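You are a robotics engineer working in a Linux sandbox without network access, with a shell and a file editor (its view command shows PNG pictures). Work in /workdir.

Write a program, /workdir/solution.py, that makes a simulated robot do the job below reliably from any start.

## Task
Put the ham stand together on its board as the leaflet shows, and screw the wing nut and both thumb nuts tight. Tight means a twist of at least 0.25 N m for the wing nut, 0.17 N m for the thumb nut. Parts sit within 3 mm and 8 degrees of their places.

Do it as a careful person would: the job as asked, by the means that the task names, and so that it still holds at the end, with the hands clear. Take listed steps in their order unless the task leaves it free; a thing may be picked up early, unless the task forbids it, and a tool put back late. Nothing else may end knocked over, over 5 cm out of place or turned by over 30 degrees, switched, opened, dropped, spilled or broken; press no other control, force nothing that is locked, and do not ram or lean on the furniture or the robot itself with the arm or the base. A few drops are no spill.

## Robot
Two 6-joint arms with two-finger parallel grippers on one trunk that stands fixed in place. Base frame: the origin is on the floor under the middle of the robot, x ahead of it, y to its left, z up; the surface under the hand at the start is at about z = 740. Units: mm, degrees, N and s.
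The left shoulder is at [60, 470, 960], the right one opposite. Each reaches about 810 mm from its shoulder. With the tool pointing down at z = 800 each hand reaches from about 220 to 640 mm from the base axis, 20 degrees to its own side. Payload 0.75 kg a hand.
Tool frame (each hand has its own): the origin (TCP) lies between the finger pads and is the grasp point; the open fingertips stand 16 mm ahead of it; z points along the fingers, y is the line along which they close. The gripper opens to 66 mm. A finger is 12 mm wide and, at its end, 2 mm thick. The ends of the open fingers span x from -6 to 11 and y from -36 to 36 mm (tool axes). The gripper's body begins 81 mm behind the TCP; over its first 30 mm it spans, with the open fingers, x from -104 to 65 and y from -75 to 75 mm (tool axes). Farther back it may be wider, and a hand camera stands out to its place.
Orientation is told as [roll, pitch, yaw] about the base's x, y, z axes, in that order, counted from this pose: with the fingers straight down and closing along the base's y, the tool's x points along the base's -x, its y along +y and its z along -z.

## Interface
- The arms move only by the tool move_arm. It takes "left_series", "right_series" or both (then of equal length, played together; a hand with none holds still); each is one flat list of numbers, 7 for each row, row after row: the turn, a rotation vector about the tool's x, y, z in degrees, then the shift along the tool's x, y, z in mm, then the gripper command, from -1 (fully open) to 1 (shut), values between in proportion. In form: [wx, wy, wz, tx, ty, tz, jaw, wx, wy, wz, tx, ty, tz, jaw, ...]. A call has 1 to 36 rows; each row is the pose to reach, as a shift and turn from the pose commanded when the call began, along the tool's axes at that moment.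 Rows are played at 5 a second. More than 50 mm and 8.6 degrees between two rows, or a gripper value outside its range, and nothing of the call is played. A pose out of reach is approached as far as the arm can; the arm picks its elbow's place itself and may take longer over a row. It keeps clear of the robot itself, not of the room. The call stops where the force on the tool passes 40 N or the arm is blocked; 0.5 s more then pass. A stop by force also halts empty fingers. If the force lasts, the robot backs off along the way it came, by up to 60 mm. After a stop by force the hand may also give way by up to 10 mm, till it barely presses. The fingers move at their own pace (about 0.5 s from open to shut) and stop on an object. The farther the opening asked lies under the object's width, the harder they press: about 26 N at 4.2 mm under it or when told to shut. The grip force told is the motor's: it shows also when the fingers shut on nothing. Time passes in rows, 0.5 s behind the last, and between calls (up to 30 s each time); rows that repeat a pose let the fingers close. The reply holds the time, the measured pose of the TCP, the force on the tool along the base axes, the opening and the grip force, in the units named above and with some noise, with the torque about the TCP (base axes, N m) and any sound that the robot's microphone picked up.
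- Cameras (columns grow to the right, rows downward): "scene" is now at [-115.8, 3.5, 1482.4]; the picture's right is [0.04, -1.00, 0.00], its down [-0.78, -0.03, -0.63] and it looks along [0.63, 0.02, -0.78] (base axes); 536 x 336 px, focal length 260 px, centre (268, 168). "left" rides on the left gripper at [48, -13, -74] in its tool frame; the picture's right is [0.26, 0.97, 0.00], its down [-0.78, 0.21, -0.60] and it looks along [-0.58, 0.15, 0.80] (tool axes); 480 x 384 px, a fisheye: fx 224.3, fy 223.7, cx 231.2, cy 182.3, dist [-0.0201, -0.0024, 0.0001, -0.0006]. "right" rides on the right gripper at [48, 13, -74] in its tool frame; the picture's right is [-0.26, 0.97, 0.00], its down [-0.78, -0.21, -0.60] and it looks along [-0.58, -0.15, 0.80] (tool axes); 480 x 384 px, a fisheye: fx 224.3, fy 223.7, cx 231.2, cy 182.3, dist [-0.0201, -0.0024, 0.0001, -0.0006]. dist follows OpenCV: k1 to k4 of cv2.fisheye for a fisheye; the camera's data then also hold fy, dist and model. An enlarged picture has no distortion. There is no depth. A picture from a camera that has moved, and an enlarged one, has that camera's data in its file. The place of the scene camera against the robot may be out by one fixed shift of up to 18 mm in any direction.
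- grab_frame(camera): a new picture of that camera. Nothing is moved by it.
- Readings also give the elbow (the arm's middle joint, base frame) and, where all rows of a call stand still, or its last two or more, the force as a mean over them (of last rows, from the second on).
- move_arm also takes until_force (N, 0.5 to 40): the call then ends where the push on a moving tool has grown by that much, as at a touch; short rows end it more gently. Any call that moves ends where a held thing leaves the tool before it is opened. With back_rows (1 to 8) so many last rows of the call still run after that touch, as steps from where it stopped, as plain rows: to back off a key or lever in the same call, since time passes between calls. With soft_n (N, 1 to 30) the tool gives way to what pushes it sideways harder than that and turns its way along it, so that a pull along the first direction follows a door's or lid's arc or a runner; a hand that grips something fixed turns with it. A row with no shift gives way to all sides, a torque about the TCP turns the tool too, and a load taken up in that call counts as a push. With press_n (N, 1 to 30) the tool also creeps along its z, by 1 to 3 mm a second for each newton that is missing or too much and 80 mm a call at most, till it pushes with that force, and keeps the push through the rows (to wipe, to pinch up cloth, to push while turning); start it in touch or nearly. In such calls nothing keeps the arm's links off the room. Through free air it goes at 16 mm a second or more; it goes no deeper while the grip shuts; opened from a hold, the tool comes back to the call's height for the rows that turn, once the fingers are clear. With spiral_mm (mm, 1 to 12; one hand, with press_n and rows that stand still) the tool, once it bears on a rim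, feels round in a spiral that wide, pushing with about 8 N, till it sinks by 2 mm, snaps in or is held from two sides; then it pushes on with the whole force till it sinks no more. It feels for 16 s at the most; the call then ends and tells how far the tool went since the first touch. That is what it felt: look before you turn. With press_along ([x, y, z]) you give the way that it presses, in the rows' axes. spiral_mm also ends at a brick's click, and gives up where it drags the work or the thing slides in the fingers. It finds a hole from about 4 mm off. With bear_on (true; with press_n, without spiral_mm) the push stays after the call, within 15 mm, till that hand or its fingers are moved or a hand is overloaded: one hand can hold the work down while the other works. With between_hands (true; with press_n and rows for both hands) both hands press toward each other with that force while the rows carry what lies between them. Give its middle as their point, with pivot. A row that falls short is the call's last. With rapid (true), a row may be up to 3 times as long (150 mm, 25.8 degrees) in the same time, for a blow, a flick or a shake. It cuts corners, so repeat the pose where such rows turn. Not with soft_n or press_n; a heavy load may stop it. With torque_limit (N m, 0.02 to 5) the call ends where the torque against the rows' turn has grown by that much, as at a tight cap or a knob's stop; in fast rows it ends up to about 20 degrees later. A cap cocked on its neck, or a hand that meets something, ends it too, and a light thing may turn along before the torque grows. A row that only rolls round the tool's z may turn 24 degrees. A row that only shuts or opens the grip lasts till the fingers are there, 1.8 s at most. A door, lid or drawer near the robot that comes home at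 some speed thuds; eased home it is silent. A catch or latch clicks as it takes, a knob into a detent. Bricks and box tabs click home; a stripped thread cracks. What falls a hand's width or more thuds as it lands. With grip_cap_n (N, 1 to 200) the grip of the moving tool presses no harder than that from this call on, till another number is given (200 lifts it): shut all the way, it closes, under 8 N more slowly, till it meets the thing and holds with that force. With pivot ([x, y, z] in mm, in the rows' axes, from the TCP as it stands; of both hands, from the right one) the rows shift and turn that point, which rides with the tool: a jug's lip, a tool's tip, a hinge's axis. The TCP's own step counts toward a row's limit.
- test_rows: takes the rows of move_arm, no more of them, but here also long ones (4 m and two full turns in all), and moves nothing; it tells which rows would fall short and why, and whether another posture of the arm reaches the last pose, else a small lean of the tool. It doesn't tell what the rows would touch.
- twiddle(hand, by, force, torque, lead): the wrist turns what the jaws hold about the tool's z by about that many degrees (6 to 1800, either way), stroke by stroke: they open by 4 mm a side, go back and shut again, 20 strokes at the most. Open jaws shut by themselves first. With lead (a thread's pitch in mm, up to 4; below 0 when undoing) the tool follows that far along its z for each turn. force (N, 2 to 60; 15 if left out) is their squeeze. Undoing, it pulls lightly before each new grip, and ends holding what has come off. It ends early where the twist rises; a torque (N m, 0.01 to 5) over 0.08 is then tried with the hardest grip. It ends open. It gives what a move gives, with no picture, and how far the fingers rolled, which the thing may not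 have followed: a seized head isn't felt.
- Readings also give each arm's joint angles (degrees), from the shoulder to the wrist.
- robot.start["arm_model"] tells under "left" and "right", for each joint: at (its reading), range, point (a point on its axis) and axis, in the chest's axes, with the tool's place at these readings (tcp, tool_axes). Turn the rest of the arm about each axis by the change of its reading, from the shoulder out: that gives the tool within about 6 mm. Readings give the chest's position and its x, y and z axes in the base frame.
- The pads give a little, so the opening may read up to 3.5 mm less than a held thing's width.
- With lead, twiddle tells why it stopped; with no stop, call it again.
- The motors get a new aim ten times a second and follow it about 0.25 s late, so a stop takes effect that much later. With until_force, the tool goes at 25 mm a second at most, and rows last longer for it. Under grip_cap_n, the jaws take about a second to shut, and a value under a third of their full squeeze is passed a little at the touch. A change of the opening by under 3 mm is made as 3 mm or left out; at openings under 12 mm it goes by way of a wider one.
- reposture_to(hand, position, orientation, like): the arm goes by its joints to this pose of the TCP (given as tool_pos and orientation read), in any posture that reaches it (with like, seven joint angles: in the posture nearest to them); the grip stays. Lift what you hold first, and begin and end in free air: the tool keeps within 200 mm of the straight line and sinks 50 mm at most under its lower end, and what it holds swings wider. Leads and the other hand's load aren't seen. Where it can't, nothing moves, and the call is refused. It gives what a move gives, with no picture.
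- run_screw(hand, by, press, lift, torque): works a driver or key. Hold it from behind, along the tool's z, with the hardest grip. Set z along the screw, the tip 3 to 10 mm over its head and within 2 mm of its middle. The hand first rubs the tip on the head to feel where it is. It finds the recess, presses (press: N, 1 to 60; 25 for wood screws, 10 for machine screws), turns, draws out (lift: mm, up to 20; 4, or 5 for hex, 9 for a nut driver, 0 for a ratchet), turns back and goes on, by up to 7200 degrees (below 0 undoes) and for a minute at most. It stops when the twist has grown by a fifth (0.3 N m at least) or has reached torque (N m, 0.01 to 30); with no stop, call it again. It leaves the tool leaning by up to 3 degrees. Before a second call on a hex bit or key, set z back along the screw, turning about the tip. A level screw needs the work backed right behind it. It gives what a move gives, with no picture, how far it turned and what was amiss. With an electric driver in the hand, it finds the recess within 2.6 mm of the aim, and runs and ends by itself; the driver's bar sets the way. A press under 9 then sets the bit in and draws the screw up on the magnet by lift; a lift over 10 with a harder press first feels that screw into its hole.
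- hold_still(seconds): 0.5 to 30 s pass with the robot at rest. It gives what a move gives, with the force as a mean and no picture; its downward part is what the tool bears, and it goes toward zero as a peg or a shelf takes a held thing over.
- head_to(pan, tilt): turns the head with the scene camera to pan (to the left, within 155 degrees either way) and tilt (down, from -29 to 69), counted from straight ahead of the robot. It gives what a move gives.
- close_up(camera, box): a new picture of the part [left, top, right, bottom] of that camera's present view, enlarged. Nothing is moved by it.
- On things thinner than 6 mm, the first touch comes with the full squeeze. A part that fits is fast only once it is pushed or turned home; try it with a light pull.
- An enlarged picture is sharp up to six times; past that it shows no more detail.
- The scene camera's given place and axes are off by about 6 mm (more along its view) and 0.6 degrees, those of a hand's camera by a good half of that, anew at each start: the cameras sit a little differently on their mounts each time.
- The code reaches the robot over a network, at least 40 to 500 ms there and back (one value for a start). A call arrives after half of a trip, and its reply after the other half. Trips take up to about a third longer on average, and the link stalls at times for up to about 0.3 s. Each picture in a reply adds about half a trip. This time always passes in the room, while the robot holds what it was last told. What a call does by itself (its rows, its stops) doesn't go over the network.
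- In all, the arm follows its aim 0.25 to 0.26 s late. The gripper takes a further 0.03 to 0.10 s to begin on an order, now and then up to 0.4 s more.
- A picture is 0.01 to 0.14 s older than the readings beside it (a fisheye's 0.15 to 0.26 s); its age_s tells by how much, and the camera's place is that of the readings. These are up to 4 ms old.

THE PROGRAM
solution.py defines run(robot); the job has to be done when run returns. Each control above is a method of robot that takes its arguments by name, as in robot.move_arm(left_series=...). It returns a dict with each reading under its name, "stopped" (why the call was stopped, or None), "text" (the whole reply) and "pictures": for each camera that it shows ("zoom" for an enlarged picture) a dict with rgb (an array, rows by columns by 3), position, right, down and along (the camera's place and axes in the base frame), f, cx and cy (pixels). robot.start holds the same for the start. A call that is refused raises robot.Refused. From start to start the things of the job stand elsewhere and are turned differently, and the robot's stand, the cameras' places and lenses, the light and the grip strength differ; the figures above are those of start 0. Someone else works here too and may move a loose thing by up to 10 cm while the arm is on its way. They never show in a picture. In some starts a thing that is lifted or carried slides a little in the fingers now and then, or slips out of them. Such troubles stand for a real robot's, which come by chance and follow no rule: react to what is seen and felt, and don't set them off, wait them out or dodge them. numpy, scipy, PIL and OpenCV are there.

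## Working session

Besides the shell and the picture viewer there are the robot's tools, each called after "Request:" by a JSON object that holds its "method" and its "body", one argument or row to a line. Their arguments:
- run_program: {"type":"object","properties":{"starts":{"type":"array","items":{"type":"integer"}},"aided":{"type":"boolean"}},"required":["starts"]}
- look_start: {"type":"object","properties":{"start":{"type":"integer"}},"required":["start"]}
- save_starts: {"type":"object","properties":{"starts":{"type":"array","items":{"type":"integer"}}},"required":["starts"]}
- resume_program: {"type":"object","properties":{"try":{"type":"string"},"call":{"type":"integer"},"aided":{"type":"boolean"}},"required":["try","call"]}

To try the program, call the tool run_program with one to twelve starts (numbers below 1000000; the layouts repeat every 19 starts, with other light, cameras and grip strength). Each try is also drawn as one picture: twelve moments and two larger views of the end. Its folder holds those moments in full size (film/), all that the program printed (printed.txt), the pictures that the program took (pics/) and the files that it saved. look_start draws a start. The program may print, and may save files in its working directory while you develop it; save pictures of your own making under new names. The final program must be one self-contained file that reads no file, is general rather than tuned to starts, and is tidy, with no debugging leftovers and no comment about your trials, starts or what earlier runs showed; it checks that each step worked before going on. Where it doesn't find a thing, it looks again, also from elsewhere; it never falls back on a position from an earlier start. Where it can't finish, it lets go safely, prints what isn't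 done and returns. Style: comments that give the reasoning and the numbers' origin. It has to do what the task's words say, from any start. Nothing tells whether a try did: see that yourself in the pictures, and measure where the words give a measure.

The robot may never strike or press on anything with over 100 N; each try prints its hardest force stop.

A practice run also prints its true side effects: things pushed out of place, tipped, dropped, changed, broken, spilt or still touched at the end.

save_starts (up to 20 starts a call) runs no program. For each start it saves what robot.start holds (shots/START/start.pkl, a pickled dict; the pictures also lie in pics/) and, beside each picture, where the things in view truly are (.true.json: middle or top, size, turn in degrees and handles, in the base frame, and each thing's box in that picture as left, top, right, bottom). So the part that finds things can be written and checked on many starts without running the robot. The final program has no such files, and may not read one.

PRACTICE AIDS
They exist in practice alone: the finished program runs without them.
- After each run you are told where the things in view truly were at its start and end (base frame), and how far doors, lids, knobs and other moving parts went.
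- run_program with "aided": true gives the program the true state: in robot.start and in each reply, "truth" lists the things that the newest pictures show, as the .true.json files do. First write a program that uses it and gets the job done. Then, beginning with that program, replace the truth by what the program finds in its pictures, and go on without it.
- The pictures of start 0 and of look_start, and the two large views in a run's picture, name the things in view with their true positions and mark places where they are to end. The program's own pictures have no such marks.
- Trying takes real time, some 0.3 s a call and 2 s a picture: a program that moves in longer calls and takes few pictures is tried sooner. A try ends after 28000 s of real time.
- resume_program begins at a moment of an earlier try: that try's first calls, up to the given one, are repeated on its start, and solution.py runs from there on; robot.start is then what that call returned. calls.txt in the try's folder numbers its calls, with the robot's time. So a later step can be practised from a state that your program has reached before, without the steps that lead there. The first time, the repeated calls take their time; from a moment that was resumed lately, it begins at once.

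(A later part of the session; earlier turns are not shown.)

```bash
cd /workdir/dev; cat a_geom.py b_shapes.py
```

```text
import collections
import contextlib
import copy
import functools
import itertools

import cv2
import numpy as np
from scipy.sparse.csgraph import dijkstra
from scipy.spatial import ConvexHull
from scipy.spatial.transform import Rotation

DEG = np.pi / 180
UP = np.array([0.0, 0.0, 1.0])
TABLE_Z = 740.0


# ---------------------------------------------------------------------------
# Poses: 4 x 4 matrices, mm and radians
# ---------------------------------------------------------------------------
def pose(p=(0, 0, 0), R=None):
    T = np.eye(4)
    T[:3, 3] = p
    if R is not None:
        T[:3, :3] = R
    return T


def rot(vector):
    return cv2.Rodrigues(np.asarray(vector, float))[0]


def rotvec(R):
    return Rotation.from_matrix(R[:3, :3]).as_rotvec()


def flat(x=0.0, y=0.0, z=0.0, yaw=0.0):
    """The pose of something that stands upright."""
    return pose((x, y, z), rot(UP * yaw))


def inv(T):
    return pose(-T[:3, :3].T @ T[:3, 3], T[:3, :3].T)


def carry(T, points):
    return np.asarray(points, float) @ T[:3, :3].T + T[:3, 3]


def shifted(T, by):
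    return pose(by) @ T


def yaw_of(T):
    return np.arctan2(T[1, 0], T[0, 0])


def tilt_of(T):
    return np.arccos(np.clip(T[2, 2], -1, 1))


def is_fallen(T):
    return tilt_of(T) > 35 * DEG


def wrap(angle, period=2 * np.pi):
    return (angle + period / 2) % period - period / 2


def norm(v):
    return np.linalg.norm(v, axis=-1)


def between(A, B, share):
    return pose(A[:3, 3] + share * (B[:3, 3] - A[:3, 3]), A[:3, :3] @ rot(share * rotvec(inv(A) @ B)))


def gap(A, B):
    """Distance in mm and angle in degrees between two poses."""
    return norm(A[:3, 3] - B[:3, 3]), norm(rotvec(inv(A) @ B)) / DEG


def adjoint(T):
    """Takes a small motion (shift, turn) in the axes of T to the base frame."""
    A = np.zeros((6, 6))
    A[:3, :3] = A[3:, 3:] = T[:3, :3]
    A[:3, 3:] = np.cross(T[:3, 3], T[:3, :3].T).T
    return A


def motion_of(point):
    """Takes a small motion in the base frame to the shift of this point."""
    return np.c_[np.eye(3), np.cross(point, np.eye(3))]


def spread(xy, z, tilt, yaw):
    """Six standard deviations of a pose, given in mm and degrees."""
    return np.array([xy, xy, z, tilt * DEG, tilt * DEG, yaw * DEG])


# ---------------------------------------------------------------------------
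# Shapes: convex solids (they hide and they collide) and the edges a camera sees
# ---------------------------------------------------------------------------
class Shape:
    """Each edge carries a slack: how far, in mm, it may show off its drawn place."""

    def __init__(self):
        self.solids, self.corners = [], []
        self.lines, self.circles, self.mantles = [], [], []

    def solid(self, points, slack=None):
        """The hull of these points; with a slack, its creases are edges too."""
        points = np.array(points, float)
        hull = ConvexHull(points)
        self.solids.append(np.unique(hull.equations.round(4), axis=0))
        self.corners.append(points[hull.vertices])
        if slack:
            for i, near in enumerate(hull.neighbors):
                for k, j in enumerate(near):
                    if i < j and hull.equations[i, :3] @ hull.equations[j, :3] < 0.98:
                        self.line(*points[np.delete(hull.simplices[i], k)], slack)

    def box(self, xs, ys, zs, slack=None):
        self.solid(list(itertools.product(xs, ys, zs)), slack)

    def line(self, a, b, slack=0.1):
        self.lines.append([*a, *b, slack])

    def rectangle(self, xs, ys, z, slack=0.1):
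        for x in xs:
            self.line((x, ys[0], z), (x, ys[1], z), slack)
        for y in ys:
            self.line((xs[0], y, z), (xs[1], y, z), slack)

    def circle(self, x, y, z, r, slack=0.1):
        self.circles.append((x, y, z, r, slack))

    def post(self, x, y, zs, rs, slack=0.15):
        """An upright cylinder or cone; its outline depends on the viewpoint."""
        rs = np.broadcast_to(rs, 2)
        self.solid([(x + r * np.cos(a), y + r * np.sin(a), z)
                    for z, r in zip(zs, rs) for a in np.arange(12) * np.pi / 6])
        if slack:
            self.mantles.append((x, y, *zs, *rs, slack))

    def edges(self, eye, step):
        """Points on the edges as seen from eye: place, direction, slack."""
        lines = list(self.lines)
        for x, y, z0, z1, r0, r1, slack in self.mantles:
            d = eye - (x, y, z0)
            lean = (r0 + (r1 - r0) * d[2] / (z1 - z0)) / np.hypot(d[0], d[1])
            for side in (-1, 1) if abs(lean) < 0.9 else ():
                a = np.arctan2(d[1], d[0]) + side * np.arccos(lean)
                c, s = np.cos(a), np.sin(a)
                lines.append([x + r0 * c, y + r0 * s, z0, x + r1 * c, y + r1 * s, z1, slack])
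        rows = [np.zeros((0, 7))]
        for line in np.array(lines):
            a, d = line[:3], line[3:6] - line[:3]
            n = int(round(norm(d) / (step * max(1.0, 2 * line[6]))))
            if n:
                t = (np.arange(n)[:, None] + 0.5) / n
                rows.append(np.c_[a + t * d, np.tile([*d / norm(d), line[6]], (n, 1))])
        for x, y, z, r, slack in self.circles:
            n = max(8, int(9 * r / step))
            a = np.arange(n) * 2 * np.pi / n
            c, s, one = np.cos(a), np.sin(a), np.ones(n)
            rows.append(np.c_[x + r * c, y + r * s, z * one, -s, c, 0 * one, slack * one])
        rows = np.vstack(rows)
        return rows[:, :3], rows[:, 3:6], rows[:, 6]

    def hides(self, eye, points, grown):
        """Which lines of sight pass through the solids, each grown by so many mm."""
        hidden = np.zeros(len(points), bool)
        for planes in self.solids:
            start = planes[:, :3] @ eye + planes[:, 3] - grown
            rate = (points - eye) @ planes[:, :3].T
            t = -start / np.where(abs(rate) < 1e-9, 1e-9, rate)
            enter = np.where(rate <= -1e-9, t, 0).max(1)
            leave = np.where(rate > -1e-9, t, 1).min(1)
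            hidden |= enter < np.minimum(leave, 1)
        return hidden

    def distance(self, points):
        """A lower bound of each point's distance from the solids."""
        return np.min([(points @ s[:, :3].T + s[:, 3]).max(1) for s in self.solids], axis=0)


# The parts, in mm, as measured in enlarged pictures. Each has its origin in the
# middle of its underside, z up. All holes are 1 to 1.3 mm wider in radius than
# their pins, except those of the nuts; the pins' tips are tapered by 1 to 1.5 mm.
BOARD_TOP, ROD_TOP = 30.0, 208.0
ROD_X, SOCKET_X, RING_X, GAP_X, PINS_X = -165.0, -80.0, -10.0, 62.0, 150.0
TRAY_FLOOR = 6.0
HOLDER_FLOOR = 2.0      # the yoke stands in a holder, so high over its tray's floor


def board_shape():
    s = Shape()
    s.box((-219.5, 219.5), (-74.5, 74.5), (2, BOARD_TOP - 0.5), slack=1.0)
    for wall, slack in ((0, 0.1), (2.1, 0.3)):
        s.rectangle((ROD_X - 29.75 + wall, ROD_X + 29.75 - wall), (wall - 24.8, 24.8 - wall), BOARD_TOP + 11, slack)
    for r in (26.1, 31):
        s.circle(RING_X, 0, BOARD_TOP + 6.5, r)
    for x in (PINS_X - 35, PINS_X + 35):
        s.post(x, 0, (BOARD_TOP, BOARD_TOP + 13.7), 3.9)
        s.circle(x, 0, BOARD_TOP + 15.7, 2.45)
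    s.post(ROD_X, 0, (BOARD_TOP, ROD_TOP - 3), 3.9)
    s.circle(ROD_X, 0, ROD_TOP, 2.9)
    return s


def cradle_shape():
    s = Shape()
    s.box((-47, 47), (-12.1, 12.1), (0, 10), slack=0.1)
    for k in (-1, 1):
        s.circle(35 * k, 0, 10, 5)
        profile = ((12.1, 9.8), (45.1, 39.5), (47, 36.8), (14, 7.1))
        s.solid([(x, k * y, z) for x in (-22, 22) for y, z in profile], slack=0.15)
    return s


def dish_shape():
    s = Shape()
    s.post(0, 0, (0, 20), (24.3, 29.35))
    for z, r, slack in ((20, 29.35, 0.1), (20, 26.7, 0.1), (0, 24.3, 0.4)):
        s.circle(0, 0, z, r, slack)
    return s


def upright_shape():
    s = Shape()
    s.box((-25, 25), (-20, 20), (0, 140), slack=0.15)
    for z in (0, 140):
        s.circle(0, 0, z, 5.25)
    for x in (-16, 16):
        s.post(x, 0, (140, 150), 4)
        s.circle(x, 0, 152, 2.5)
    return s


def arm_shape():
    s = Shape()
    s.box((-90, 90), (-20, 20), (0, 20), slack=0.1)
    for x, r in ((-31, 4.6), (-15, 5.1), (1, 4.6)):
        s.circle(x, 0, 20, r)
    s.rectangle((62, 78), (-8, 8), 20, slack=0.3)
    return s


def wing_nut_shape():
    s = Shape()
    s.post(0, 0, (0, 12), 8.5)
    for z, r, slack in ((12, 8.5, 0.1), (12, 4.3, 0.1), (0, 8.5, 0.4), (0, 4.3, 0.1)):
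        s.circle(0, 0, z, r, slack)
    profile = ((7, 12), (14, 20), (20.5, 16), (20.5, 9), (16, 5), (7, 3))
    for k in (-1, 1):
        s.solid([(k * x, y, z) for y in (-1.6, 1.6) for x, z in profile], slack=0.4)
    return s


def yoke_shape():
    s = Shape()
    s.box((-6, 6), (-6, 6), (0, 18))
    s.box((-7.6, 7.6), (-42, 42), (18, 26), slack=0.4)
    for y in (-36, 36):
        s.post(0, y, (26, 80), 5.5)
        s.circle(0, y, 80, 5.5)
        s.post(0, y, (80, 102), 3)
        s.circle(0, y, 104, 2.05)
    return s


def bar_shape():
    s = Shape()
    s.box((-48, 48), (-10, 10), (0, 12), slack=0.15)
    for x, z in itertools.product((-36, 36), (0, 12)):
        s.circle(x, 0, z, 4.1)
    return s


def thumb_nut_shape():
    s = Shape()
    s.post(0, 0, (0, 12), 12.3, slack=0.3)
    for z, r, slack in ((12, 12.3, 0.2), (12, 3.2, 0.1), (0, 12.3, 0.4), (0, 3.2, 0.1)):
        s.circle(0, 0, z, r, slack)
    return s


def tray_shape():
    s = Shape()
    s.box((-119, 119), (-99, 99), (0, TRAY_FLOOR))
    for k in (-1, 1):
        s.box((114 * k, 120 * k), (-100, 100), (0, 12))
        s.box((-120, 120), (94 * k, 100 * k), (0, 12))
    s.rectangle((-118, 118), (-98, 98), 12, slack=1.5)
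    return s


class Kind:
    """What a part looks like. period: the turn after which it looks the same.
    tint: its colour at the probes against the table's, see View.tints."""

    def __init__(self, name, shape, period, probes, tint, tint_spread=(0.35, 0.07, 0.09)):
        self.name, self.shape, self.period = name, shape, period * DEG
        self.probes, self.tint, self.tint_spread = np.array(probes, float), tint, tint_spread
        self.corners = np.vstack(shape.corners)
        self.radius, self.height = norm(self.corners[:, :2]).max(), self.corners[:, 2].max()
        self.is_small = self.radius < 25

    def resting(self, tilt):
        """Its pose when tilted by this rotation vector, in degrees: its centre is over the
        origin and its lowest corner on the ground."""
        R = rot(np.radians(tilt))
        return pose((*-R[:2, 2] * self.height / 2, -(self.corners @ R[2]).min()), R)


def ring_of(r, z):
    return [(r * np.cos(a), r * np.sin(a), z) for a in np.arange(6) * np.pi / 3]


METAL = (0.45, 0.09, 0.1)   # bare metal mirrors its surroundings, so its tint varies more
TRAY = Kind("tray", tray_shape(), 180, list(itertools.product((-105, 0, 105), (-85, 85), [6])), (0.1, -0.29, -0.2))
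BOARD = Kind("board", board_shape(), 360, list(itertools.product((-205, -80, 70, 205), (-60, 60), [BOARD_TOP])),
             (-0.22, 0.15, 0.16))
CRADLE = Kind("cradle", cradle_shape(), 180, [(-20, 0, 10), (0, 0, 10), (20, 0, 10), (0, 30, 26), (0, -30, 26)],
              (-0.5, -0.08, -0.24), METAL)
DISH = Kind("dish", dish_shape(), 0, ring_of(15, 20), (-0.66, 0.41, 0.08))
UPRIGHT = Kind("upright", upright_shape(), 180, [(0, 0, z) for z in (20, 50, 80, 110)], (-1.2, 0.14, 0.05))
ARM = Kind("arm", arm_shape(), 360, list(itertools.product((-75, -20, 45), (-12, 12), [20])), (-0.34, 0.16, 0.19))
WING_NUT = Kind("wing nut", wing_nut_shape(), 180, ring_of(6.4, 12), (-0.2, -0.18, -0.25), METAL)
YOKE = Kind("yoke", yoke_shape(), 180, list(itertools.product([0], (-36, 36), (40, 65))), (-0.19, -0.18, -0.14), METAL)
BAR = Kind("clamp bar", bar_shape(), 180, [(x, 0, 12) for x in (-24, -8, 8, 24)], (-0.85, -0.16, -0.32))
THUMB_NUT = Kind("thumb nut", thumb_nut_shape(), 0, ring_of(7.5, 12), (-0.88, 0.15, 0.92), (0.55, 0.12, 0.3))
```

```bash
cd /workdir/dev; cat c_vision.py
```

```text
# ---------------------------------------------------------------------------
# Belief: one Gaussian over small corrections to all poses (a Kalman filter).
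# Cameras, arms and parts are all off by more than the holes allow; what counts
# is their relative pose, which the shared covariance keeps exact.
# ---------------------------------------------------------------------------
class Belief:
    def __init__(self):
        self.cov = np.zeros((0, 0))
        self.members = []

    def enrol(self, member, sigma):
        first = len(self.cov)
        self.cov = np.pad(self.cov, (0, len(sigma)))
        member.belief, member.at = self, np.arange(first, len(self.cov))
        self.cov[member.at, member.at] = np.square(sigma)
        self.members.append(member)

    def save(self):
        return [m.value for m in self.members], self.cov.copy()

    def restore(self, saved, change=None):
        self.cov = saved[1].copy()
        for member, value in zip(self.members, saved[0]):
            member.value = value
            if change is not None:
                member.nudge(change[member.at])

    def fade(self, at, keep, sigma):
        """These states keep only a share of what was known and gain fresh doubt."""
        scale = np.ones(len(self.cov))
        scale[at] = keep
        self.cov *= np.outer(scale, scale)
        self.cov[at, at] += np.square(sigma)

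    def measure(self, rows, misses, sigma):
        """A linear measurement: rows @ correction should equal misses."""
        gain = self.cov @ rows.T @ np.linalg.inv(rows @ self.cov @ rows.T + np.diag(np.square(sigma)))
        self.restore(self.save(), gain @ misses)
        self.cov = self.cov - gain @ rows @ self.cov


class Frame:
    """A pose in the belief, given in its parent's axes (no parent: the base)."""
    veil = -0.25    # if it has a shape, that hides just what it covers

    def __init__(self, belief, value, sigma, parent=None):
        self.value, self.parent = value, parent
        belief.enrol(self, sigma)

    def nudge(self, d):
        self.value = self.value @ pose(d[:3], rot(d[3:]))

    @property
    def T(self):
        return self.parent.T @ self.value if self.parent else self.value

    def jacobian(self):
        """The frame's small motion in the base frame for each state."""
        J = self.parent.jacobian() if self.parent else np.zeros((6, len(self.belief.cov)))
        J[:, self.at] += adjoint(self.T)
        return J

    def loosen(self, sigma, about=None):
        """Add doubt along the frame's own axes, or those of a pose in its parent."""
        A = np.eye(6) if about is None else adjoint(inv(self.value) @ about)
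        self.belief.cov[np.ix_(self.at, self.at)] += A * np.square(sigma) @ A.T

    def doubt(self, other, point):
        """The largest standard deviation of a point of this frame against another frame."""
        J = motion_of(point) @ (self.jacobian() - other.jacobian())
        return np.sqrt(max(0.0, np.linalg.eigvalsh(J @ self.belief.cov @ J.T)[-1]))

    def put(self, T, sigma, parent=None):
        """Forget the old pose: the frame is about at T in this parent."""
        self.value, self.parent = T, parent
        self.belief.fade(self.at, 0.0, sigma)

    def turn(self, yaw):
        """Turn the frame's own axes about z."""
        self.value = self.value @ flat(yaw=yaw)
        A = np.eye(len(self.belief.cov))
        A[np.ix_(self.at, self.at)] = adjoint(flat(yaw=-yaw))
        self.belief.cov = A @ self.belief.cov @ A.T

    def ride(self, parent):
        """Stay where it is, but go with another parent from now on."""
        T, J = self.T, self.jacobian()
        self.value, self.parent = (inv(parent.T) @ T if parent else T), parent
        A = np.eye(len(self.belief.cov))
        A[self.at] = adjoint(inv(T)) @ (J - parent.jacobian() if parent else J)
        self.belief.cov = A @ self.belief.cov @ A.T


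# ---------------------------------------------------------------------------
# Pictures, and fitting the shapes' edges to them
# ---------------------------------------------------------------------------
BINS = 8            # edge directions told apart in the coarse search
HALF_EDGE = 0.035   # brightness step per pixel, relative, that counts as half an edge
STRAIN_COST = 0.003 # a fit three standard deviations off the belief has to match 3 % more edges


def camera_pose(picture):
    R = np.c_[picture["right"], picture["down"], picture["along"]]
    return pose(picture["position"], Rotation.from_matrix(R).as_matrix())


class View:
    """A picture with its lens and the Frame of the camera that took it."""

    def __init__(self, picture, camera):
        self.camera = camera
        self.f = np.array([picture["f"], picture.get("fy", picture["f"])])
        self.centre = np.array([picture["cx"], picture["cy"]]) - 0.5
        self.fisheye = picture["dist"] if picture.get("model") == "fisheye" else None
        self.rgb = cv2.GaussianBlur(picture["rgb"].astype(np.float32), (0, 0), 0.8)
        self.size = np.array(self.rgb.shape[1::-1])
        self.responses = {}

    def pixels(self, points):
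        """Points in the camera's axes to columns and rows."""
        xy, z = points[..., :2], points[..., 2:]
        if self.fisheye is None:
            return self.centre + self.f * xy / np.maximum(z, 1.0)
        r = norm(xy)[..., None] + 1e-9
        angle = np.minimum(np.arctan2(r, z), 1.5)
        bent = angle * (1 + sum(k * angle ** (2 * i + 2) for i, k in enumerate(self.fisheye)))
        return self.centre + self.f * bent * xy / r

    def project(self, points):
        return self.pixels(carry(inv(self.camera.T), points))

    def contains(self, uv, margin=4):
        inside = ((uv > margin) & (uv < self.size - 1 - margin)).all(-1)
        if self.fisheye is not None:    # the lens's circle ends at about one radian
            inside &= norm((uv - self.centre) / self.f) < 0.98
        return inside

    def colour(self, uv):
        grid = uv.reshape(len(uv), -1, 2).astype(np.float32)
        found = cv2.remap(self.rgb, grid, None, cv2.INTER_LINEAR, borderMode=cv2.BORDER_REPLICATE)
        return found.reshape(*uv.shape[:-1], 3)

    def response(self, reach):
        """For each direction, how well an edge shows within reach pixels, 0 to 1."""
        if 0 not in self.responses:
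            gx, gy = (cv2.Sobel(self.rgb, cv2.CV_32F, *d, scale=1 / 8) for d in ((1, 0), (0, 1)))
            xx, yy, xy = (cv2.blur((a * b).sum(2), (3, 3)) for a, b in ((gx, gx), (gy, gy), (gx, gy)))
            step = np.sqrt(np.hypot(xx - yy, 2 * xy)) / (self.rgb.mean(2) + 25)
            angle = 0.5 * np.arctan2(2 * xy, xx - yy)
            self.responses[0] = np.array([
                step ** 2 / (step ** 2 + (1.5 * HALF_EDGE) ** 2) * np.cos(angle - np.float32(b * np.pi / BINS)) ** 8
                for b in range(BINS)])
        if reach not in self.responses:
            disc = cv2.getStructuringElement(cv2.MORPH_ELLIPSE, (2 * reach + 1,) * 2)
            self.responses[reach] = np.array([
                cv2.blur(cv2.dilate(r, disc), (reach | 1,) * 2) for r in self.responses[0]])
        return self.responses[reach]

    def score(self, uv, normals, reach):
        """The edge response under points (..., n, 2), for each point."""
        bins = np.round(np.arctan2(normals[:, 1], normals[:, 0]) * BINS / np.pi).astype(int) % BINS
        u, v = np.moveaxis(np.clip(np.round(uv), 0, self.size - 1).astype(int), -1, 0)
        return self.response(reach)[bins, v, u]

    def crossings(self, uv, normals, reach):
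        """Edges met along each normal: their offsets and their strengths, 0 to 1."""
        t = np.arange(-reach - 2, reach + 3)
        along = normals[:, None, ::-1] * (1, -1)
        line = uv[:, None] + t[:, None] * normals[:, None]
        profile = sum(self.colour(line + s * along) for s in (-1.5, 0, 1.5)) / 3
        slope = norm(profile[:, 2:] - profile[:, :-2]) / 2
        a, b, c = slope[:, :-2], slope[:, 1:-1], slope[:, 2:]
        peak = (b > a) & (b >= c)
        offset = t[2:-2] + np.where(peak, 0.5 * (a - c) / np.minimum(a - 2 * b + c, -1e-6), 0)
        step = b / (profile[:, 2:-2].mean(2) + 25)
        return offset, peak * step ** 3 / (step ** 3 + HALF_EDGE ** 3)


class Sighting:
    """The edge points of one thing that one view should show."""

    def __init__(self, view, thing, blockers):
        self.view, self.thing = view, thing
        eye = view.camera.T[:3, 3]
        own_eye = carry(inv(thing.T), eye)
        per_mm = view.f[0] / norm(own_eye - np.vstack(thing.shape.corners).mean(0))
        points, tangents, slack = thing.shape.edges(own_eye, max(0.7, 6 / per_mm))
        shown = np.flatnonzero(view.contains(view.project(carry(thing.T, points))))
        for other in blockers:
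            to_other = inv(other.T)
            grown = -0.25 if other is thing else other.veil
            shown = shown[~other.shape.hides(carry(to_other, eye), carry(to_other @ thing.T, points[shown]), grown)]
        self.points, self.tangents = points[shown], tangents[shown]
        self.noise = np.hypot(0.4, slack[shown] * per_mm)
        self.matched = np.zeros(len(shown))

    def linearise(self):
        """Pixels, edge normals, and how the pixels go with the states."""
        T, camera = self.thing.T, self.view.camera.T
        world = carry(T, self.points)
        seen = carry(inv(camera), world)
        self.uv = self.view.pixels(seen)
        by_shift = np.stack([(self.view.pixels(seen + 0.01 * axis) - self.uv) / 0.01 for axis in camera[:3, :3]], 2)
        along = np.einsum("nij,nj->ni", by_shift, self.tangents @ T[:3, :3].T)
        self.normals = along[:, ::-1] * (1, -1) / (norm(along)[:, None] + 1e-9)
        self.by_twist = np.concatenate([by_shift, np.cross(world[:, None], by_shift)], 2)
        self.twist = self.thing.jacobian() - self.view.camera.jacobian()


def search_edges(belief, sightings, share, beam=40):
    """Coarse to fine, try corrections along the belief's most doubtful directions, out to this share
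    of its doubt. Returns the few best that differ, and by how many pixels the belief may be off."""
    scale = np.sqrt(abs(np.diag(belief.cov))) + 1e-6
    values, vectors = np.linalg.eigh(belief.cov / np.outer(scale, scale))
    root = share * scale[:, None] * vectors * np.sqrt(np.maximum(values, 0))
    some = [slice(None, None, max(1, len(s.uv) // 120)) for s in sightings]
    flows = [s.by_twist[k] @ (s.twist @ root) for s, k in zip(sightings, some)]
    stack = np.concatenate(flows).reshape(-1, len(root))
    _, size, modes = np.linalg.svd(stack, full_matrices=False)
    size = size[:6] / np.sqrt(len(stack) / 2)       # pixels per standard deviation
    count = max(1, int((size > 1.0).sum()))
    size, modes = size[:count], modes[:count]
    flows = [(f @ modes.T).astype(np.float32) for f in flows]

    def axes(reach, limit):
        steps = [np.arange(-n, n + 1) for n in np.minimum(np.round(3.3 * size / (1.5 * reach)), limit)]
        return [s * 1.5 * reach / px for s, px in zip(steps, size)]

    reach = 2
    while np.prod([len(a) for a in axes(reach, 99)]) > 8000:
        reach *= 2
    tried = np.array(list(itertools.product(*axes(reach, 99))), np.float32)
    while True:
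        total = sum(s.view.score(s.uv[k] + np.tensordot(tried, f, (1, 2)), s.normals[k], reach).sum(1)
                    for s, k, f in zip(sightings, some, flows))
        merit = total / (len(stack) / 2) - STRAIN_COST * (tried ** 2).sum(1)
        tried = tried[np.argsort(-merit)[:beam]]
        if reach == 1:
            break
        reach //= 2
        around = np.array(list(itertools.product(*axes(reach, 1))), np.float32)
        tried = np.unique((tried[:, None] + around).reshape(-1, count).round(4), axis=0)
    chosen = []
    for trial in tried:
        if len(chosen) < 3 and all(norm((trial - other) * size) > 3 for other in chosen):
            chosen.append(trial)
    return [root @ modes.T @ trial for trial in chosen], size[0]


def draw_to_edges(belief, prior, change, sight):
    """From a first guess at the prior's correction, draw the edge points to the picture's
    edges, ever more choosily. Returns a merit, the correction, the doubt left and the sightings."""
    eye = np.eye(len(change))
    for k, blur in enumerate((4, 3, 2.2, 1.6, 1.2, 0.9, 0.6, 0.5, 0.5)):
        belief.restore(prior, change)
        if k in (0, 4):
            sightings = sight()
        information, pull = 0 * eye, 0 * change
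        for s in sightings:
            s.linearise()
            width = np.hypot(s.noise, blur)[:, None]
            offset, strength = s.view.crossings(s.uv, s.normals, int(min(14, 3 * width.max())))
            match = strength * np.exp(-0.5 * (offset / width) ** 2)
            total = match.sum(1) + 1e-9
            miss = (match * offset).sum(1) / total
            # Neighbouring points share their errors, so many count no more than 40.
            weight = total / (total + 0.3) / width[:, 0] ** 2 * min(1.0, 40 / len(miss))
            rows = np.einsum("ni,nij->nj", s.normals, s.by_twist)
            information += s.twist.T @ (rows.T * weight) @ rows @ s.twist
            pull += s.twist.T @ (rows.T @ (weight * miss))
            s.matched = np.minimum(1.0, 1.5 * match.max(1))
        posterior = np.linalg.solve(eye + prior[1] @ information, prior[1])
        pull += information @ change
        change = posterior @ pull
    strain = change @ (pull - information @ change)     # in the prior's standard deviations, squared
    return support_of(sightings) - STRAIN_COST * strain, change, (posterior + posterior.T) / 2, sightings


def support_of(sightings):
    """The share of their edge points at which the picture shows an edge."""
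    matched = np.concatenate([s.matched for s in sightings] + [[]])
    return matched.mean() if len(matched) >= 15 else 0.0


def fit_edges(belief, views, things, blockers):
    """Update the belief from views, and return the sightings. Edges that run side by side can
    hold a fit one edge off, so while the doubt is large the search is repeated about the best."""
    def sight():
        found = [s for s in (Sighting(v, t, blockers) for v in views for t in things) if len(s.points) >= 8]
        for s in found:
            s.linearise()
        return found

    prior = belief.save()
    best = -np.inf, np.zeros(len(prior[1])), prior[1], []
    for share in (1.0, 0.4, 0.15):
        about = best[1]
        belief.restore(prior, about)
        sightings = sight()
        guesses, pixels = search_edges(belief, sightings, share) if sightings else ([], 0)
        for guess in guesses:
            fit = draw_to_edges(belief, prior, about + guess, sight)
            best = fit if fit[0] > best[0] + 0.01 else best
        if pixels < 6 or best[0] > 0.85:
            break
    belief.restore(prior, best[1])
    belief.cov = best[2]
    return best[3]
```

```bash
cd /workdir/dev; cat d_table.py h_eyes.py
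```

```text
# ---------------------------------------------------------------------------
# The things on the table, and finding them
# ---------------------------------------------------------------------------
TABLE_AREA = (190, 700), (-660, 700)    # x and y: what the two hands can reach of it


class Thing(Frame):
    def __init__(self, belief, kind):
        super().__init__(belief, flat(), np.zeros(6))
        self.kind, self.shape, self.name = kind, kind.shape, kind.name
        self.found = False
        self.origin = None      # where it lay before a hand last fetched it

    @property
    def middle(self):
        return carry(self.T, UP * min(self.kind.height, 60) / 2)

    def jostle(self, xy, z, tilt, yaw):
        """Add doubt, as in spread(), along level axes under its centre, however it lies."""
        half = UP * self.kind.height / 2
        about = pose(carry(self.value, half) - half * self.value[2, 2])
        self.loosen(spread(xy, z, tilt, yaw * bool(self.kind.period or is_fallen(self.T))), about)


class Body:
    """Something that only hides or is in the way."""

    def __init__(self, T, shape, veil=0.0):
        self.T, self.shape, self.veil = T, shape, veil


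def stitch(whole, tiles):
    """One large picture from enlarged ones, each brought to the exposure of the whole view."""
    def mapping(p, f, cx, cy):
        k = f / p["f"]
        return np.array([[k, 0, cx - 0.5 - k * (p["cx"] - 0.5)], [0, k, cy - 0.5 - k * (p["cy"] - 0.5)]])

    f = min(p["f"] for p in tiles)
    first = np.min([-np.array([p["cx"], p["cy"]]) * f / p["f"] for p in tiles], axis=0)
    last = np.max([(p["rgb"].shape[1::-1] - np.array([p["cx"], p["cy"]])) * f / p["f"] for p in tiles], axis=0)
    size = (last - first).astype(int)
    rgb = np.zeros((size[1], size[0], 3), np.float32)
    for p in tiles:
        same = cv2.warpAffine(whole["rgb"], mapping(whole, p["f"], p["cx"], p["cy"]), p["rgb"].shape[1::-1],
                              borderMode=cv2.BORDER_REPLICATE)
        matched = (p["rgb"] * same.mean((0, 1)) / p["rgb"].mean((0, 1))).astype(np.float32)
        cv2.warpAffine(matched, mapping(p, f, *-first), tuple(size), rgb, cv2.INTER_LINEAR, cv2.BORDER_TRANSPARENT)
    return dict(tiles[0], rgb=rgb, f=f, cx=-first[0], cy=-first[1])


def table_grid(step):
    (x0, x1), (y0, y1) = TABLE_AREA
    x, y = np.mgrid[x0:x1:step, y0:y1:step]
    return np.dstack([x, y, np.full(x.shape, TABLE_Z)])


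class Table:
    def __init__(self, belief):
        self.belief = belief
        self.board, *self.trays = (Thing(belief, kind) for kind in (BOARD, TRAY, TRAY))
        self.upright, self.arm, self.dish, self.cradle, self.yoke, self.bar, self.wing_nut, *self.nuts = (
            Thing(belief, kind)
            for kind in (UPRIGHT, ARM, DISH, CRADLE, YOKE, BAR, WING_NUT, THUMB_NUT, THUMB_NUT))
        # Large things first: what they cover and hide is then known for the small ones.
        self.bare, self.clutter, self.edge = None, [], TABLE_AREA[0][0]
        self.things = [m for m in belief.members if isinstance(m, Thing)]

    @property
    def known(self):
        return [t for t in self.things if t.found]

    def ground(self, points):
        """The height of what there is to stand on at these places."""
        z = np.full(len(points), TABLE_Z)
        for thing, half, top in [(t, (116, 96), TRAY_FLOOR) for t in self.trays] + [(self.board, (220, 75), BOARD_TOP)]:
            if thing.found:
                z[(abs(carry(inv(thing.T), points)[:, :2]) < half).all(1)] = TABLE_Z + top
        return z

    def tints(self, view):
        """Brightness, redness and yellowness of each pixel against the table's, as
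        logarithms. Light and colour cast cancel out of them."""
        points = table_grid(12).reshape(-1, 3)
        uv = view.project(points[self.ground(points) == TABLE_Z])
        samples = view.colour(uv[view.contains(uv)]) + 5
        wood = samples[samples[:, 0] / samples[:, 2] > 1.4]     # the trays and the floor are greyer
        wood = wood if len(wood) > 20 else samples
        ratio = np.log((view.rgb + 5) / np.median(wood[wood[:, 0] >= np.median(wood[:, 0]) * 0.7], axis=0))
        return np.dstack([ratio.mean(2), ratio[..., 0] - ratio[..., 1], ratio[..., 1] - ratio[..., 2]])

    @staticmethod
    def covered(view, things):
        """The pixels that these things cover."""
        mask = np.zeros(view.size[::-1], np.uint8)
        for thing in things:
            for corners in thing.shape.corners:
                uv = view.project(carry(thing.T, corners))
                cv2.fillConvexPoly(mask, cv2.convexHull(np.clip(uv, -2000, 4000).round().astype(np.int32)), 1)
        return mask > 0

    def beside_rim(self, points, within):
        near = np.zeros(len(points), bool)
        for tray in self.trays:
            if tray.found:
                near |= abs((abs(carry(inv(tray.T), points)[:, :2]) - (117, 97)).max(1)) < within
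        return near

    def candidates(self, view, thing, likeness, step, falls):
        """Up to 40 poses at which both the colour and the outline of the thing show.
        Near its last place it may also lie in one of the poses of falls."""
        kind, eye = thing.kind, view.camera.T[:3, 3]
        places = table_grid(step).reshape(-1, 3)
        places[:, 2] = self.ground(places)
        uv = view.project(places + UP * kind.probes[:, 2].mean())
        keep = view.contains(uv)
        if kind in (TRAY, BOARD):
            keep &= places[:, 2] == TABLE_Z
        if kind.is_small:       # it is all edges: plain places can be left out
            keep &= sample(cv2.blur(view.response(0).max(0), (15, 15)), uv) > 0.12
        for other in self.known + (self.clutter if kind.is_small else []):
            keep &= other.shape.distance(carry(inv(other.T), places + 7 * UP)) > 0
        places = places[keep]
        stances = [(flat(z=HOLDER_FLOOR * (kind is YOKE), yaw=yaw), places)
                   for yaw in np.arange(0, kind.period + 1e-6, step / kind.radius)]
        near = places[norm((places - thing.T[:3, 3])[:, :2]) < 170]
        stances += [(flat(yaw=yaw) @ T, near) for T in falls
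                    for yaw in np.arange(0, 2 * np.pi, 1.3 * step / norm(carry(T, kind.corners)[:, :2]).max())]
        if kind.is_small:       # and it may lean on a tray's rim
            leaning = places[self.beside_rim(places, kind.radius + 3)]
            stances += [(flat(yaw=yaw) @ kind.resting((0, 25, 0)), leaning) for yaw in np.arange(24) * 15 * DEG]
        results = []
        for turn, places in stances:
            colour = sample(likeness, view.project(places[:, None] + carry(turn, kind.probes))).mean(1)
            likely = np.flatnonzero(colour > 0.25)
            bands = places[likely, 1] // 250    # within a band the same edges face the camera
            for band in np.unique(bands):
                some = likely[bands == band]
                own_eye = carry(inv(turn), eye - places[some].mean(0))
                points, tangents, _ = kind.shape.edges(own_eye, kind.radius / 8)
                shown = ~kind.shape.hides(own_eye, points, -0.25)
                points, tangents = carry(turn, points[shown]), tangents[shown] @ turn[:3, :3].T
                typical = places[some].mean(0) + points
                along = view.project(typical + tangents) - view.project(typical)
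                reach = int(np.clip(0.6 * step * np.median(norm(along)), 1, 10))
                outline = view.score(view.project(places[some, None] + points), along[:, ::-1] * (1, -1), reach)
                merit = outline.mean(1) * (1 + colour[some])
                results += [(merit[k], shifted(turn, places[some[k]])) for k in np.argsort(-merit)[:12]]
        chosen, ends = [], kind.radius * np.array([(1, 0, 0), (0, 0, 1)])
        for _, T in sorted(results, key=lambda r: -r[0]):
            if len(chosen) < 40 and all(norm(carry(T, ends) - carry(U, ends)).max() > 2.5 * step for U in chosen):
                chosen.append(T)
        return chosen

    def suppose(self, view, thing, T, step):
        """Let the thing be where the view shows the pose T, give or take a step."""
        thing.put(T, np.zeros(6))
        askew = thing.kind.radius < 50 and self.beside_rim(T[None, :3, 3], thing.kind.radius + 3)[0]
        z, tilt = (1.5, 5) if is_fallen(T) else (0.6, 4) if askew else (0.4, 0.2)
        thing.jostle(40, z, tilt, step / thing.kind.radius / DEG)
        across = np.linalg.svd([T[:3, 3] - view.camera.T[:3, 3]])[2][1:]
        twist = thing.jacobian() - view.camera.jacobian()
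        self.belief.measure(across @ motion_of(T[:3, 3]) @ twist, np.zeros(2), [0.7 * step] * 2)

    def matches(self, view, thing, tints, blockers, falls):
        """Search the whole view for a thing. Sets the belief to each pose in turn at which
        it seems to show, and yields. The likeliest come first."""
        kind, others = thing.kind, self.known + list(blockers)
        likeness = np.exp(-0.5 * (((tints - kind.tint) / kind.tint_spread) ** 2).sum(2)).astype(np.float32)
        standing = [t for t in others if t not in self.trays and t is not self.board]
        likeness[self.covered(view, standing)] = 0.25
        step = np.clip(kind.radius / 10, 2.5, 12.0)
        before, fits, offered = self.belief.save(), [], []
        candidates = self.candidates(view, thing, likeness, step, falls)
        for k, T in enumerate(candidates, 1):
            self.suppose(view, thing, T, step)
            for seen in fit_edges(self.belief, [view], [thing], others + [thing]):
                colour = sample(likeness, view.project(carry(thing.T, kind.probes))).mean()
                shown = len(seen.points) / len(Sighting(view, thing, [thing]).points)
                quality = seen.matched.mean() * min(1.0, 0.6 + 0.8 * colour) * min(1.0, 0.6 + 0.6 * shown)
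                fits.append((quality, self.belief.save()))
            fits.sort(key=lambda fit: fit[0])
            # A faint thing may rank behind many strong edges, so a poor fit waits till all are tried.
            least = 0.48 if k == len(candidates) else 0.65 if k >= (14 if falls else 6) else np.inf
            while fits and fits[-1][0] > least:
                note("find", thing.name, round(fits[-1][0], 2), k, level=2)  # DEV
                self.belief.restore(fits.pop()[1])
                if all(max(gap(thing.T, other)) > 5 for other in offered):
                    offered.append(thing.T)
                    yield
            self.belief.restore(before)

    def map_ground(self, view, tints):
        """Where the table is bare, where its near edge is, and what else stands on it."""
        grid = table_grid(5)
        uv = view.project(grid)
        light, red, yellow = np.moveaxis(sample(cv2.blur(tints, (3, 3)), uv), -1, 0)
        wood = (light > -0.55) & (abs(red) < 0.08) & (abs(yellow) < 0.12) & view.contains(uv)
        self.bare = cv2.distanceTransform(np.pad(wood, 1).astype(np.uint8), cv2.DIST_L2, 5)[1:-1, 1:-1] * 5
        middle = abs(grid[0, :, 1]) < 150
        self.edge = grid[int(np.median((wood & (light > -0.3))[:, middle].argmax(0))), 0, 0] + 2
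        # Pale things behind the work rise from where they meet the table: behind the board
        # the leaflet (265 high), beside it the wash basket (80 high).
        pale = (yellow < -0.13) & (light > -0.9) & ~sample(self.covered(view, self.known), uv)
        pale = cv2.morphologyEx(pale.astype(np.uint8), cv2.MORPH_OPEN, np.ones((5, 5), np.uint8)) > 0
        pale &= np.cumsum(wood, axis=0) > 8     # with table before it, unlike the floor beside
        wall = Shape()
        for first in range(0, grid.shape[1], 8):
            foot = grid[:, first:first + 8][pale[:, first:first + 8]]
            if len(foot):
                x, y = foot[:, 0].min(), foot[foot[:, 0] < foot[:, 0].min() + 150, 1]
                height = 270 if abs(y.mean() - self.board.T[1, 3]) < 290 else 82
                wall.box((x - 8, x + 150), (y.min() - 10, y.max() + 10), (TABLE_Z, TABLE_Z + height))
        self.clutter = [Body(np.eye(4), wall)] if wall.solids else []

    def free_places(self, room):
        """Places on the bare table or a tray's floor with so much level room about them."""
        places = table_grid(5)[::3, ::3].reshape(-1, 3)
        places[:, 2] = self.ground(places)
        on_table = (places[:, 2] == TABLE_Z) & (self.bare[::3, ::3].ravel() > room)
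        on_tray = (places[:, 2] == TABLE_Z + TRAY_FLOOR) & ~self.beside_rim(places, room + 3)
        return places[on_table | on_tray]

    def is_level(self, points):
        """Whether the ground under all these points is of one height, off the rims and the edge."""
        return np.ptp(self.ground(points)) == 0 and not self.beside_rim(points, 8).any() and points[:, 0].min() > self.edge + 10


def sample(image, uv):
    u, v = np.moveaxis(np.clip(np.round(uv), 0, np.array(image.shape[1::-1]) - 1).astype(int), -1, 0)
    return image[v, u]


# ---------------------------------------------------------------------------
# Looking: enlarged pictures of just what matters, fitted into the belief
# ---------------------------------------------------------------------------
class Eyes:
    """Takes the pictures. Like a Hand it has a side, a camera and a lens: the scene camera's."""
    side = "scene"

    def __init__(self, robot, table, hands):
        self.robot, self.table, self.hands, self.belief = robot, table, hands, table.belief
        robot.head_to(pan=0, tilt=52)
        picture = robot.grab_frame(camera="scene")["pictures"]["scene"]
        self.camera = Frame(self.belief, camera_pose(picture), spread(12, 12, 0.6, 0.6))
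        self.lens = View(picture, self.camera)

    def enlarge(self, source, low, high):
        box = np.r_[np.maximum(np.floor(low), 0), np.minimum(np.ceil(high), source.lens.size)]
        picture = self.robot.close_up(camera=source.side, box=[int(x) for x in box])["pictures"]["zoom"]
        if source is not self:      # the picture tells the newest reading of the arm
            source.take_reading(camera_pose(picture) @ inv(source.mount))
        return picture

    def survey(self):
        """The whole table, stitched from six enlarged pictures."""
        whole = self.robot.grab_frame(camera="scene")["pictures"]["scene"]
        grid = table_grid(20).reshape(-1, 3)
        uv = np.clip(self.lens.project(np.vstack([grid, grid[grid[:, 0] < 580] + 170 * UP])), 0, self.lens.size)
        us, vs = (np.linspace(uv[:, k].min(), uv[:, k].max(), n + 1) for k, n in ((0, 3), (1, 2)))
        tiles = [self.enlarge(self, (us[i] - 2, vs[j] - 2), (us[i + 1] + 2, vs[j + 1] + 2))
                 for i in range(3) for j in range(2)]
        return View(stitch(whole, tiles), self.camera)

    def zoom(self, source, points, margin):
        """A list with one view of these points and so many mm about them; empty if they are out of sight."""
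        lens = source.lens
        uv = lens.project(np.reshape(points, (-1, 1, 3)) + margin * np.vstack([np.eye(3), -np.eye(3)])).reshape(-1, 2)
        if lens.contains(uv).mean() < 0.2:
            return []
        uv = np.clip(uv, 0, lens.size)
        shape = lens.size if source is self else np.full(2, lens.size.min())
        size = shape * np.clip((np.ptp(uv, axis=0) / shape).max(), 1 / 6, 1)    # sharp up to six times
        low = np.clip((uv.min(0) + uv.max(0) - size) / 2, 0, lens.size - size)
        return [View(self.enlarge(source, low, low + size), source.camera)]

    def blockers(self):
        return self.table.known + [body for hand in self.hands for body in hand.bodies()]

    def see(self, views, things, least=0.55, blockers=None):
        """Learn from views if they show the things where the belief allows them to be.
        Returns the support, or 0 if they don't show."""
        before = self.belief.save()
        was = [t.T for t in things]  # DEV
        sightings = fit_edges(self.belief, views, things, blockers or self.blockers())
        support = support_of(sightings)
        record(self, views, things, sightings, support, was, before)  # DEV
        if support < least:
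            self.belief.restore(before)
            return 0.0
        return support

    def insist(self, views, things, allow, guesses, good=0.72):
        """See the things after allow(guess) has let them move, with ever bolder guesses until one
        fits well. A bolder one has to do clearly better to be kept. Returns the best support."""
        before = self.belief.save()
        best, kept = 0.0, before
        for guess in guesses:
            allow(guess)
            support = self.see(views, things)
            if support > best + 0.06:
                best, kept = support, self.belief.save()
            self.belief.restore(before)
            if support > good:
                break
        self.belief.restore(kept)
        return best

    def outline(self, thing):
        return carry(thing.T, thing.kind.corners)

    def look_at(self, source, thing):
        """Whether a loose thing is still about where it was; if so, its pose is sharpened."""
        margin = 8 + 3 * thing.doubt(source.camera, thing.middle)
        moves = (0.3, 0.05, 0.05, 0.5), (4, 1, 2, 10)
        return self.insist(self.zoom(source, self.outline(thing), margin), [thing], lambda move: thing.jostle(*move), moves)

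    def find(self, source, view, thing, tints):
        """Search a wide view for a thing. Of what looks like it there, a closer look picks the best."""
        thing.found, best, kept = False, 0.0, self.belief.save()
        arm = [] if source is self else source.bodies()
        falls = [stance.T for stance in FALLS[thing.kind] if thing.origin is not None]
        for _ in itertools.islice(self.table.matches(view, thing, tints, arm, falls), 5):
            thing.jostle(0.7, 0.2, 0.3, 0)
            support = self.see(self.zoom(source, self.outline(thing), 12), [thing], blockers=self.blockers() + [thing])
            if support > best + 0.02:
                best, kept = support, self.belief.save()
            if best > (0.85 if falls else 0.7):
                break
        self.belief.restore(kept)
        thing.found = best > 0
        return thing.found

    def learn_mount(self, hand):
        """Find where the hand's camera sits against the fingers, from a narrow and a wide opening."""
        if hand.fingers.doubt(hand.camera, hand.T[:3, 3]) < 0.7:
            return
        for opening in (60, 20, 60):
            hand.opening = opening
            hand.release()
            hand.fingers.shape, hand.fingers.name = fingertips_shape(hand.width), "fingers"
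            points = carry(hand.T, np.vstack(hand.fingers.shape.corners))
            views = self.zoom(hand, points, 2 + 3 * hand.fingers.doubt(hand.camera, hand.T[:3, 3]))
            self.see(views, [hand.fingers], 0.7, [hand.fingers])
```

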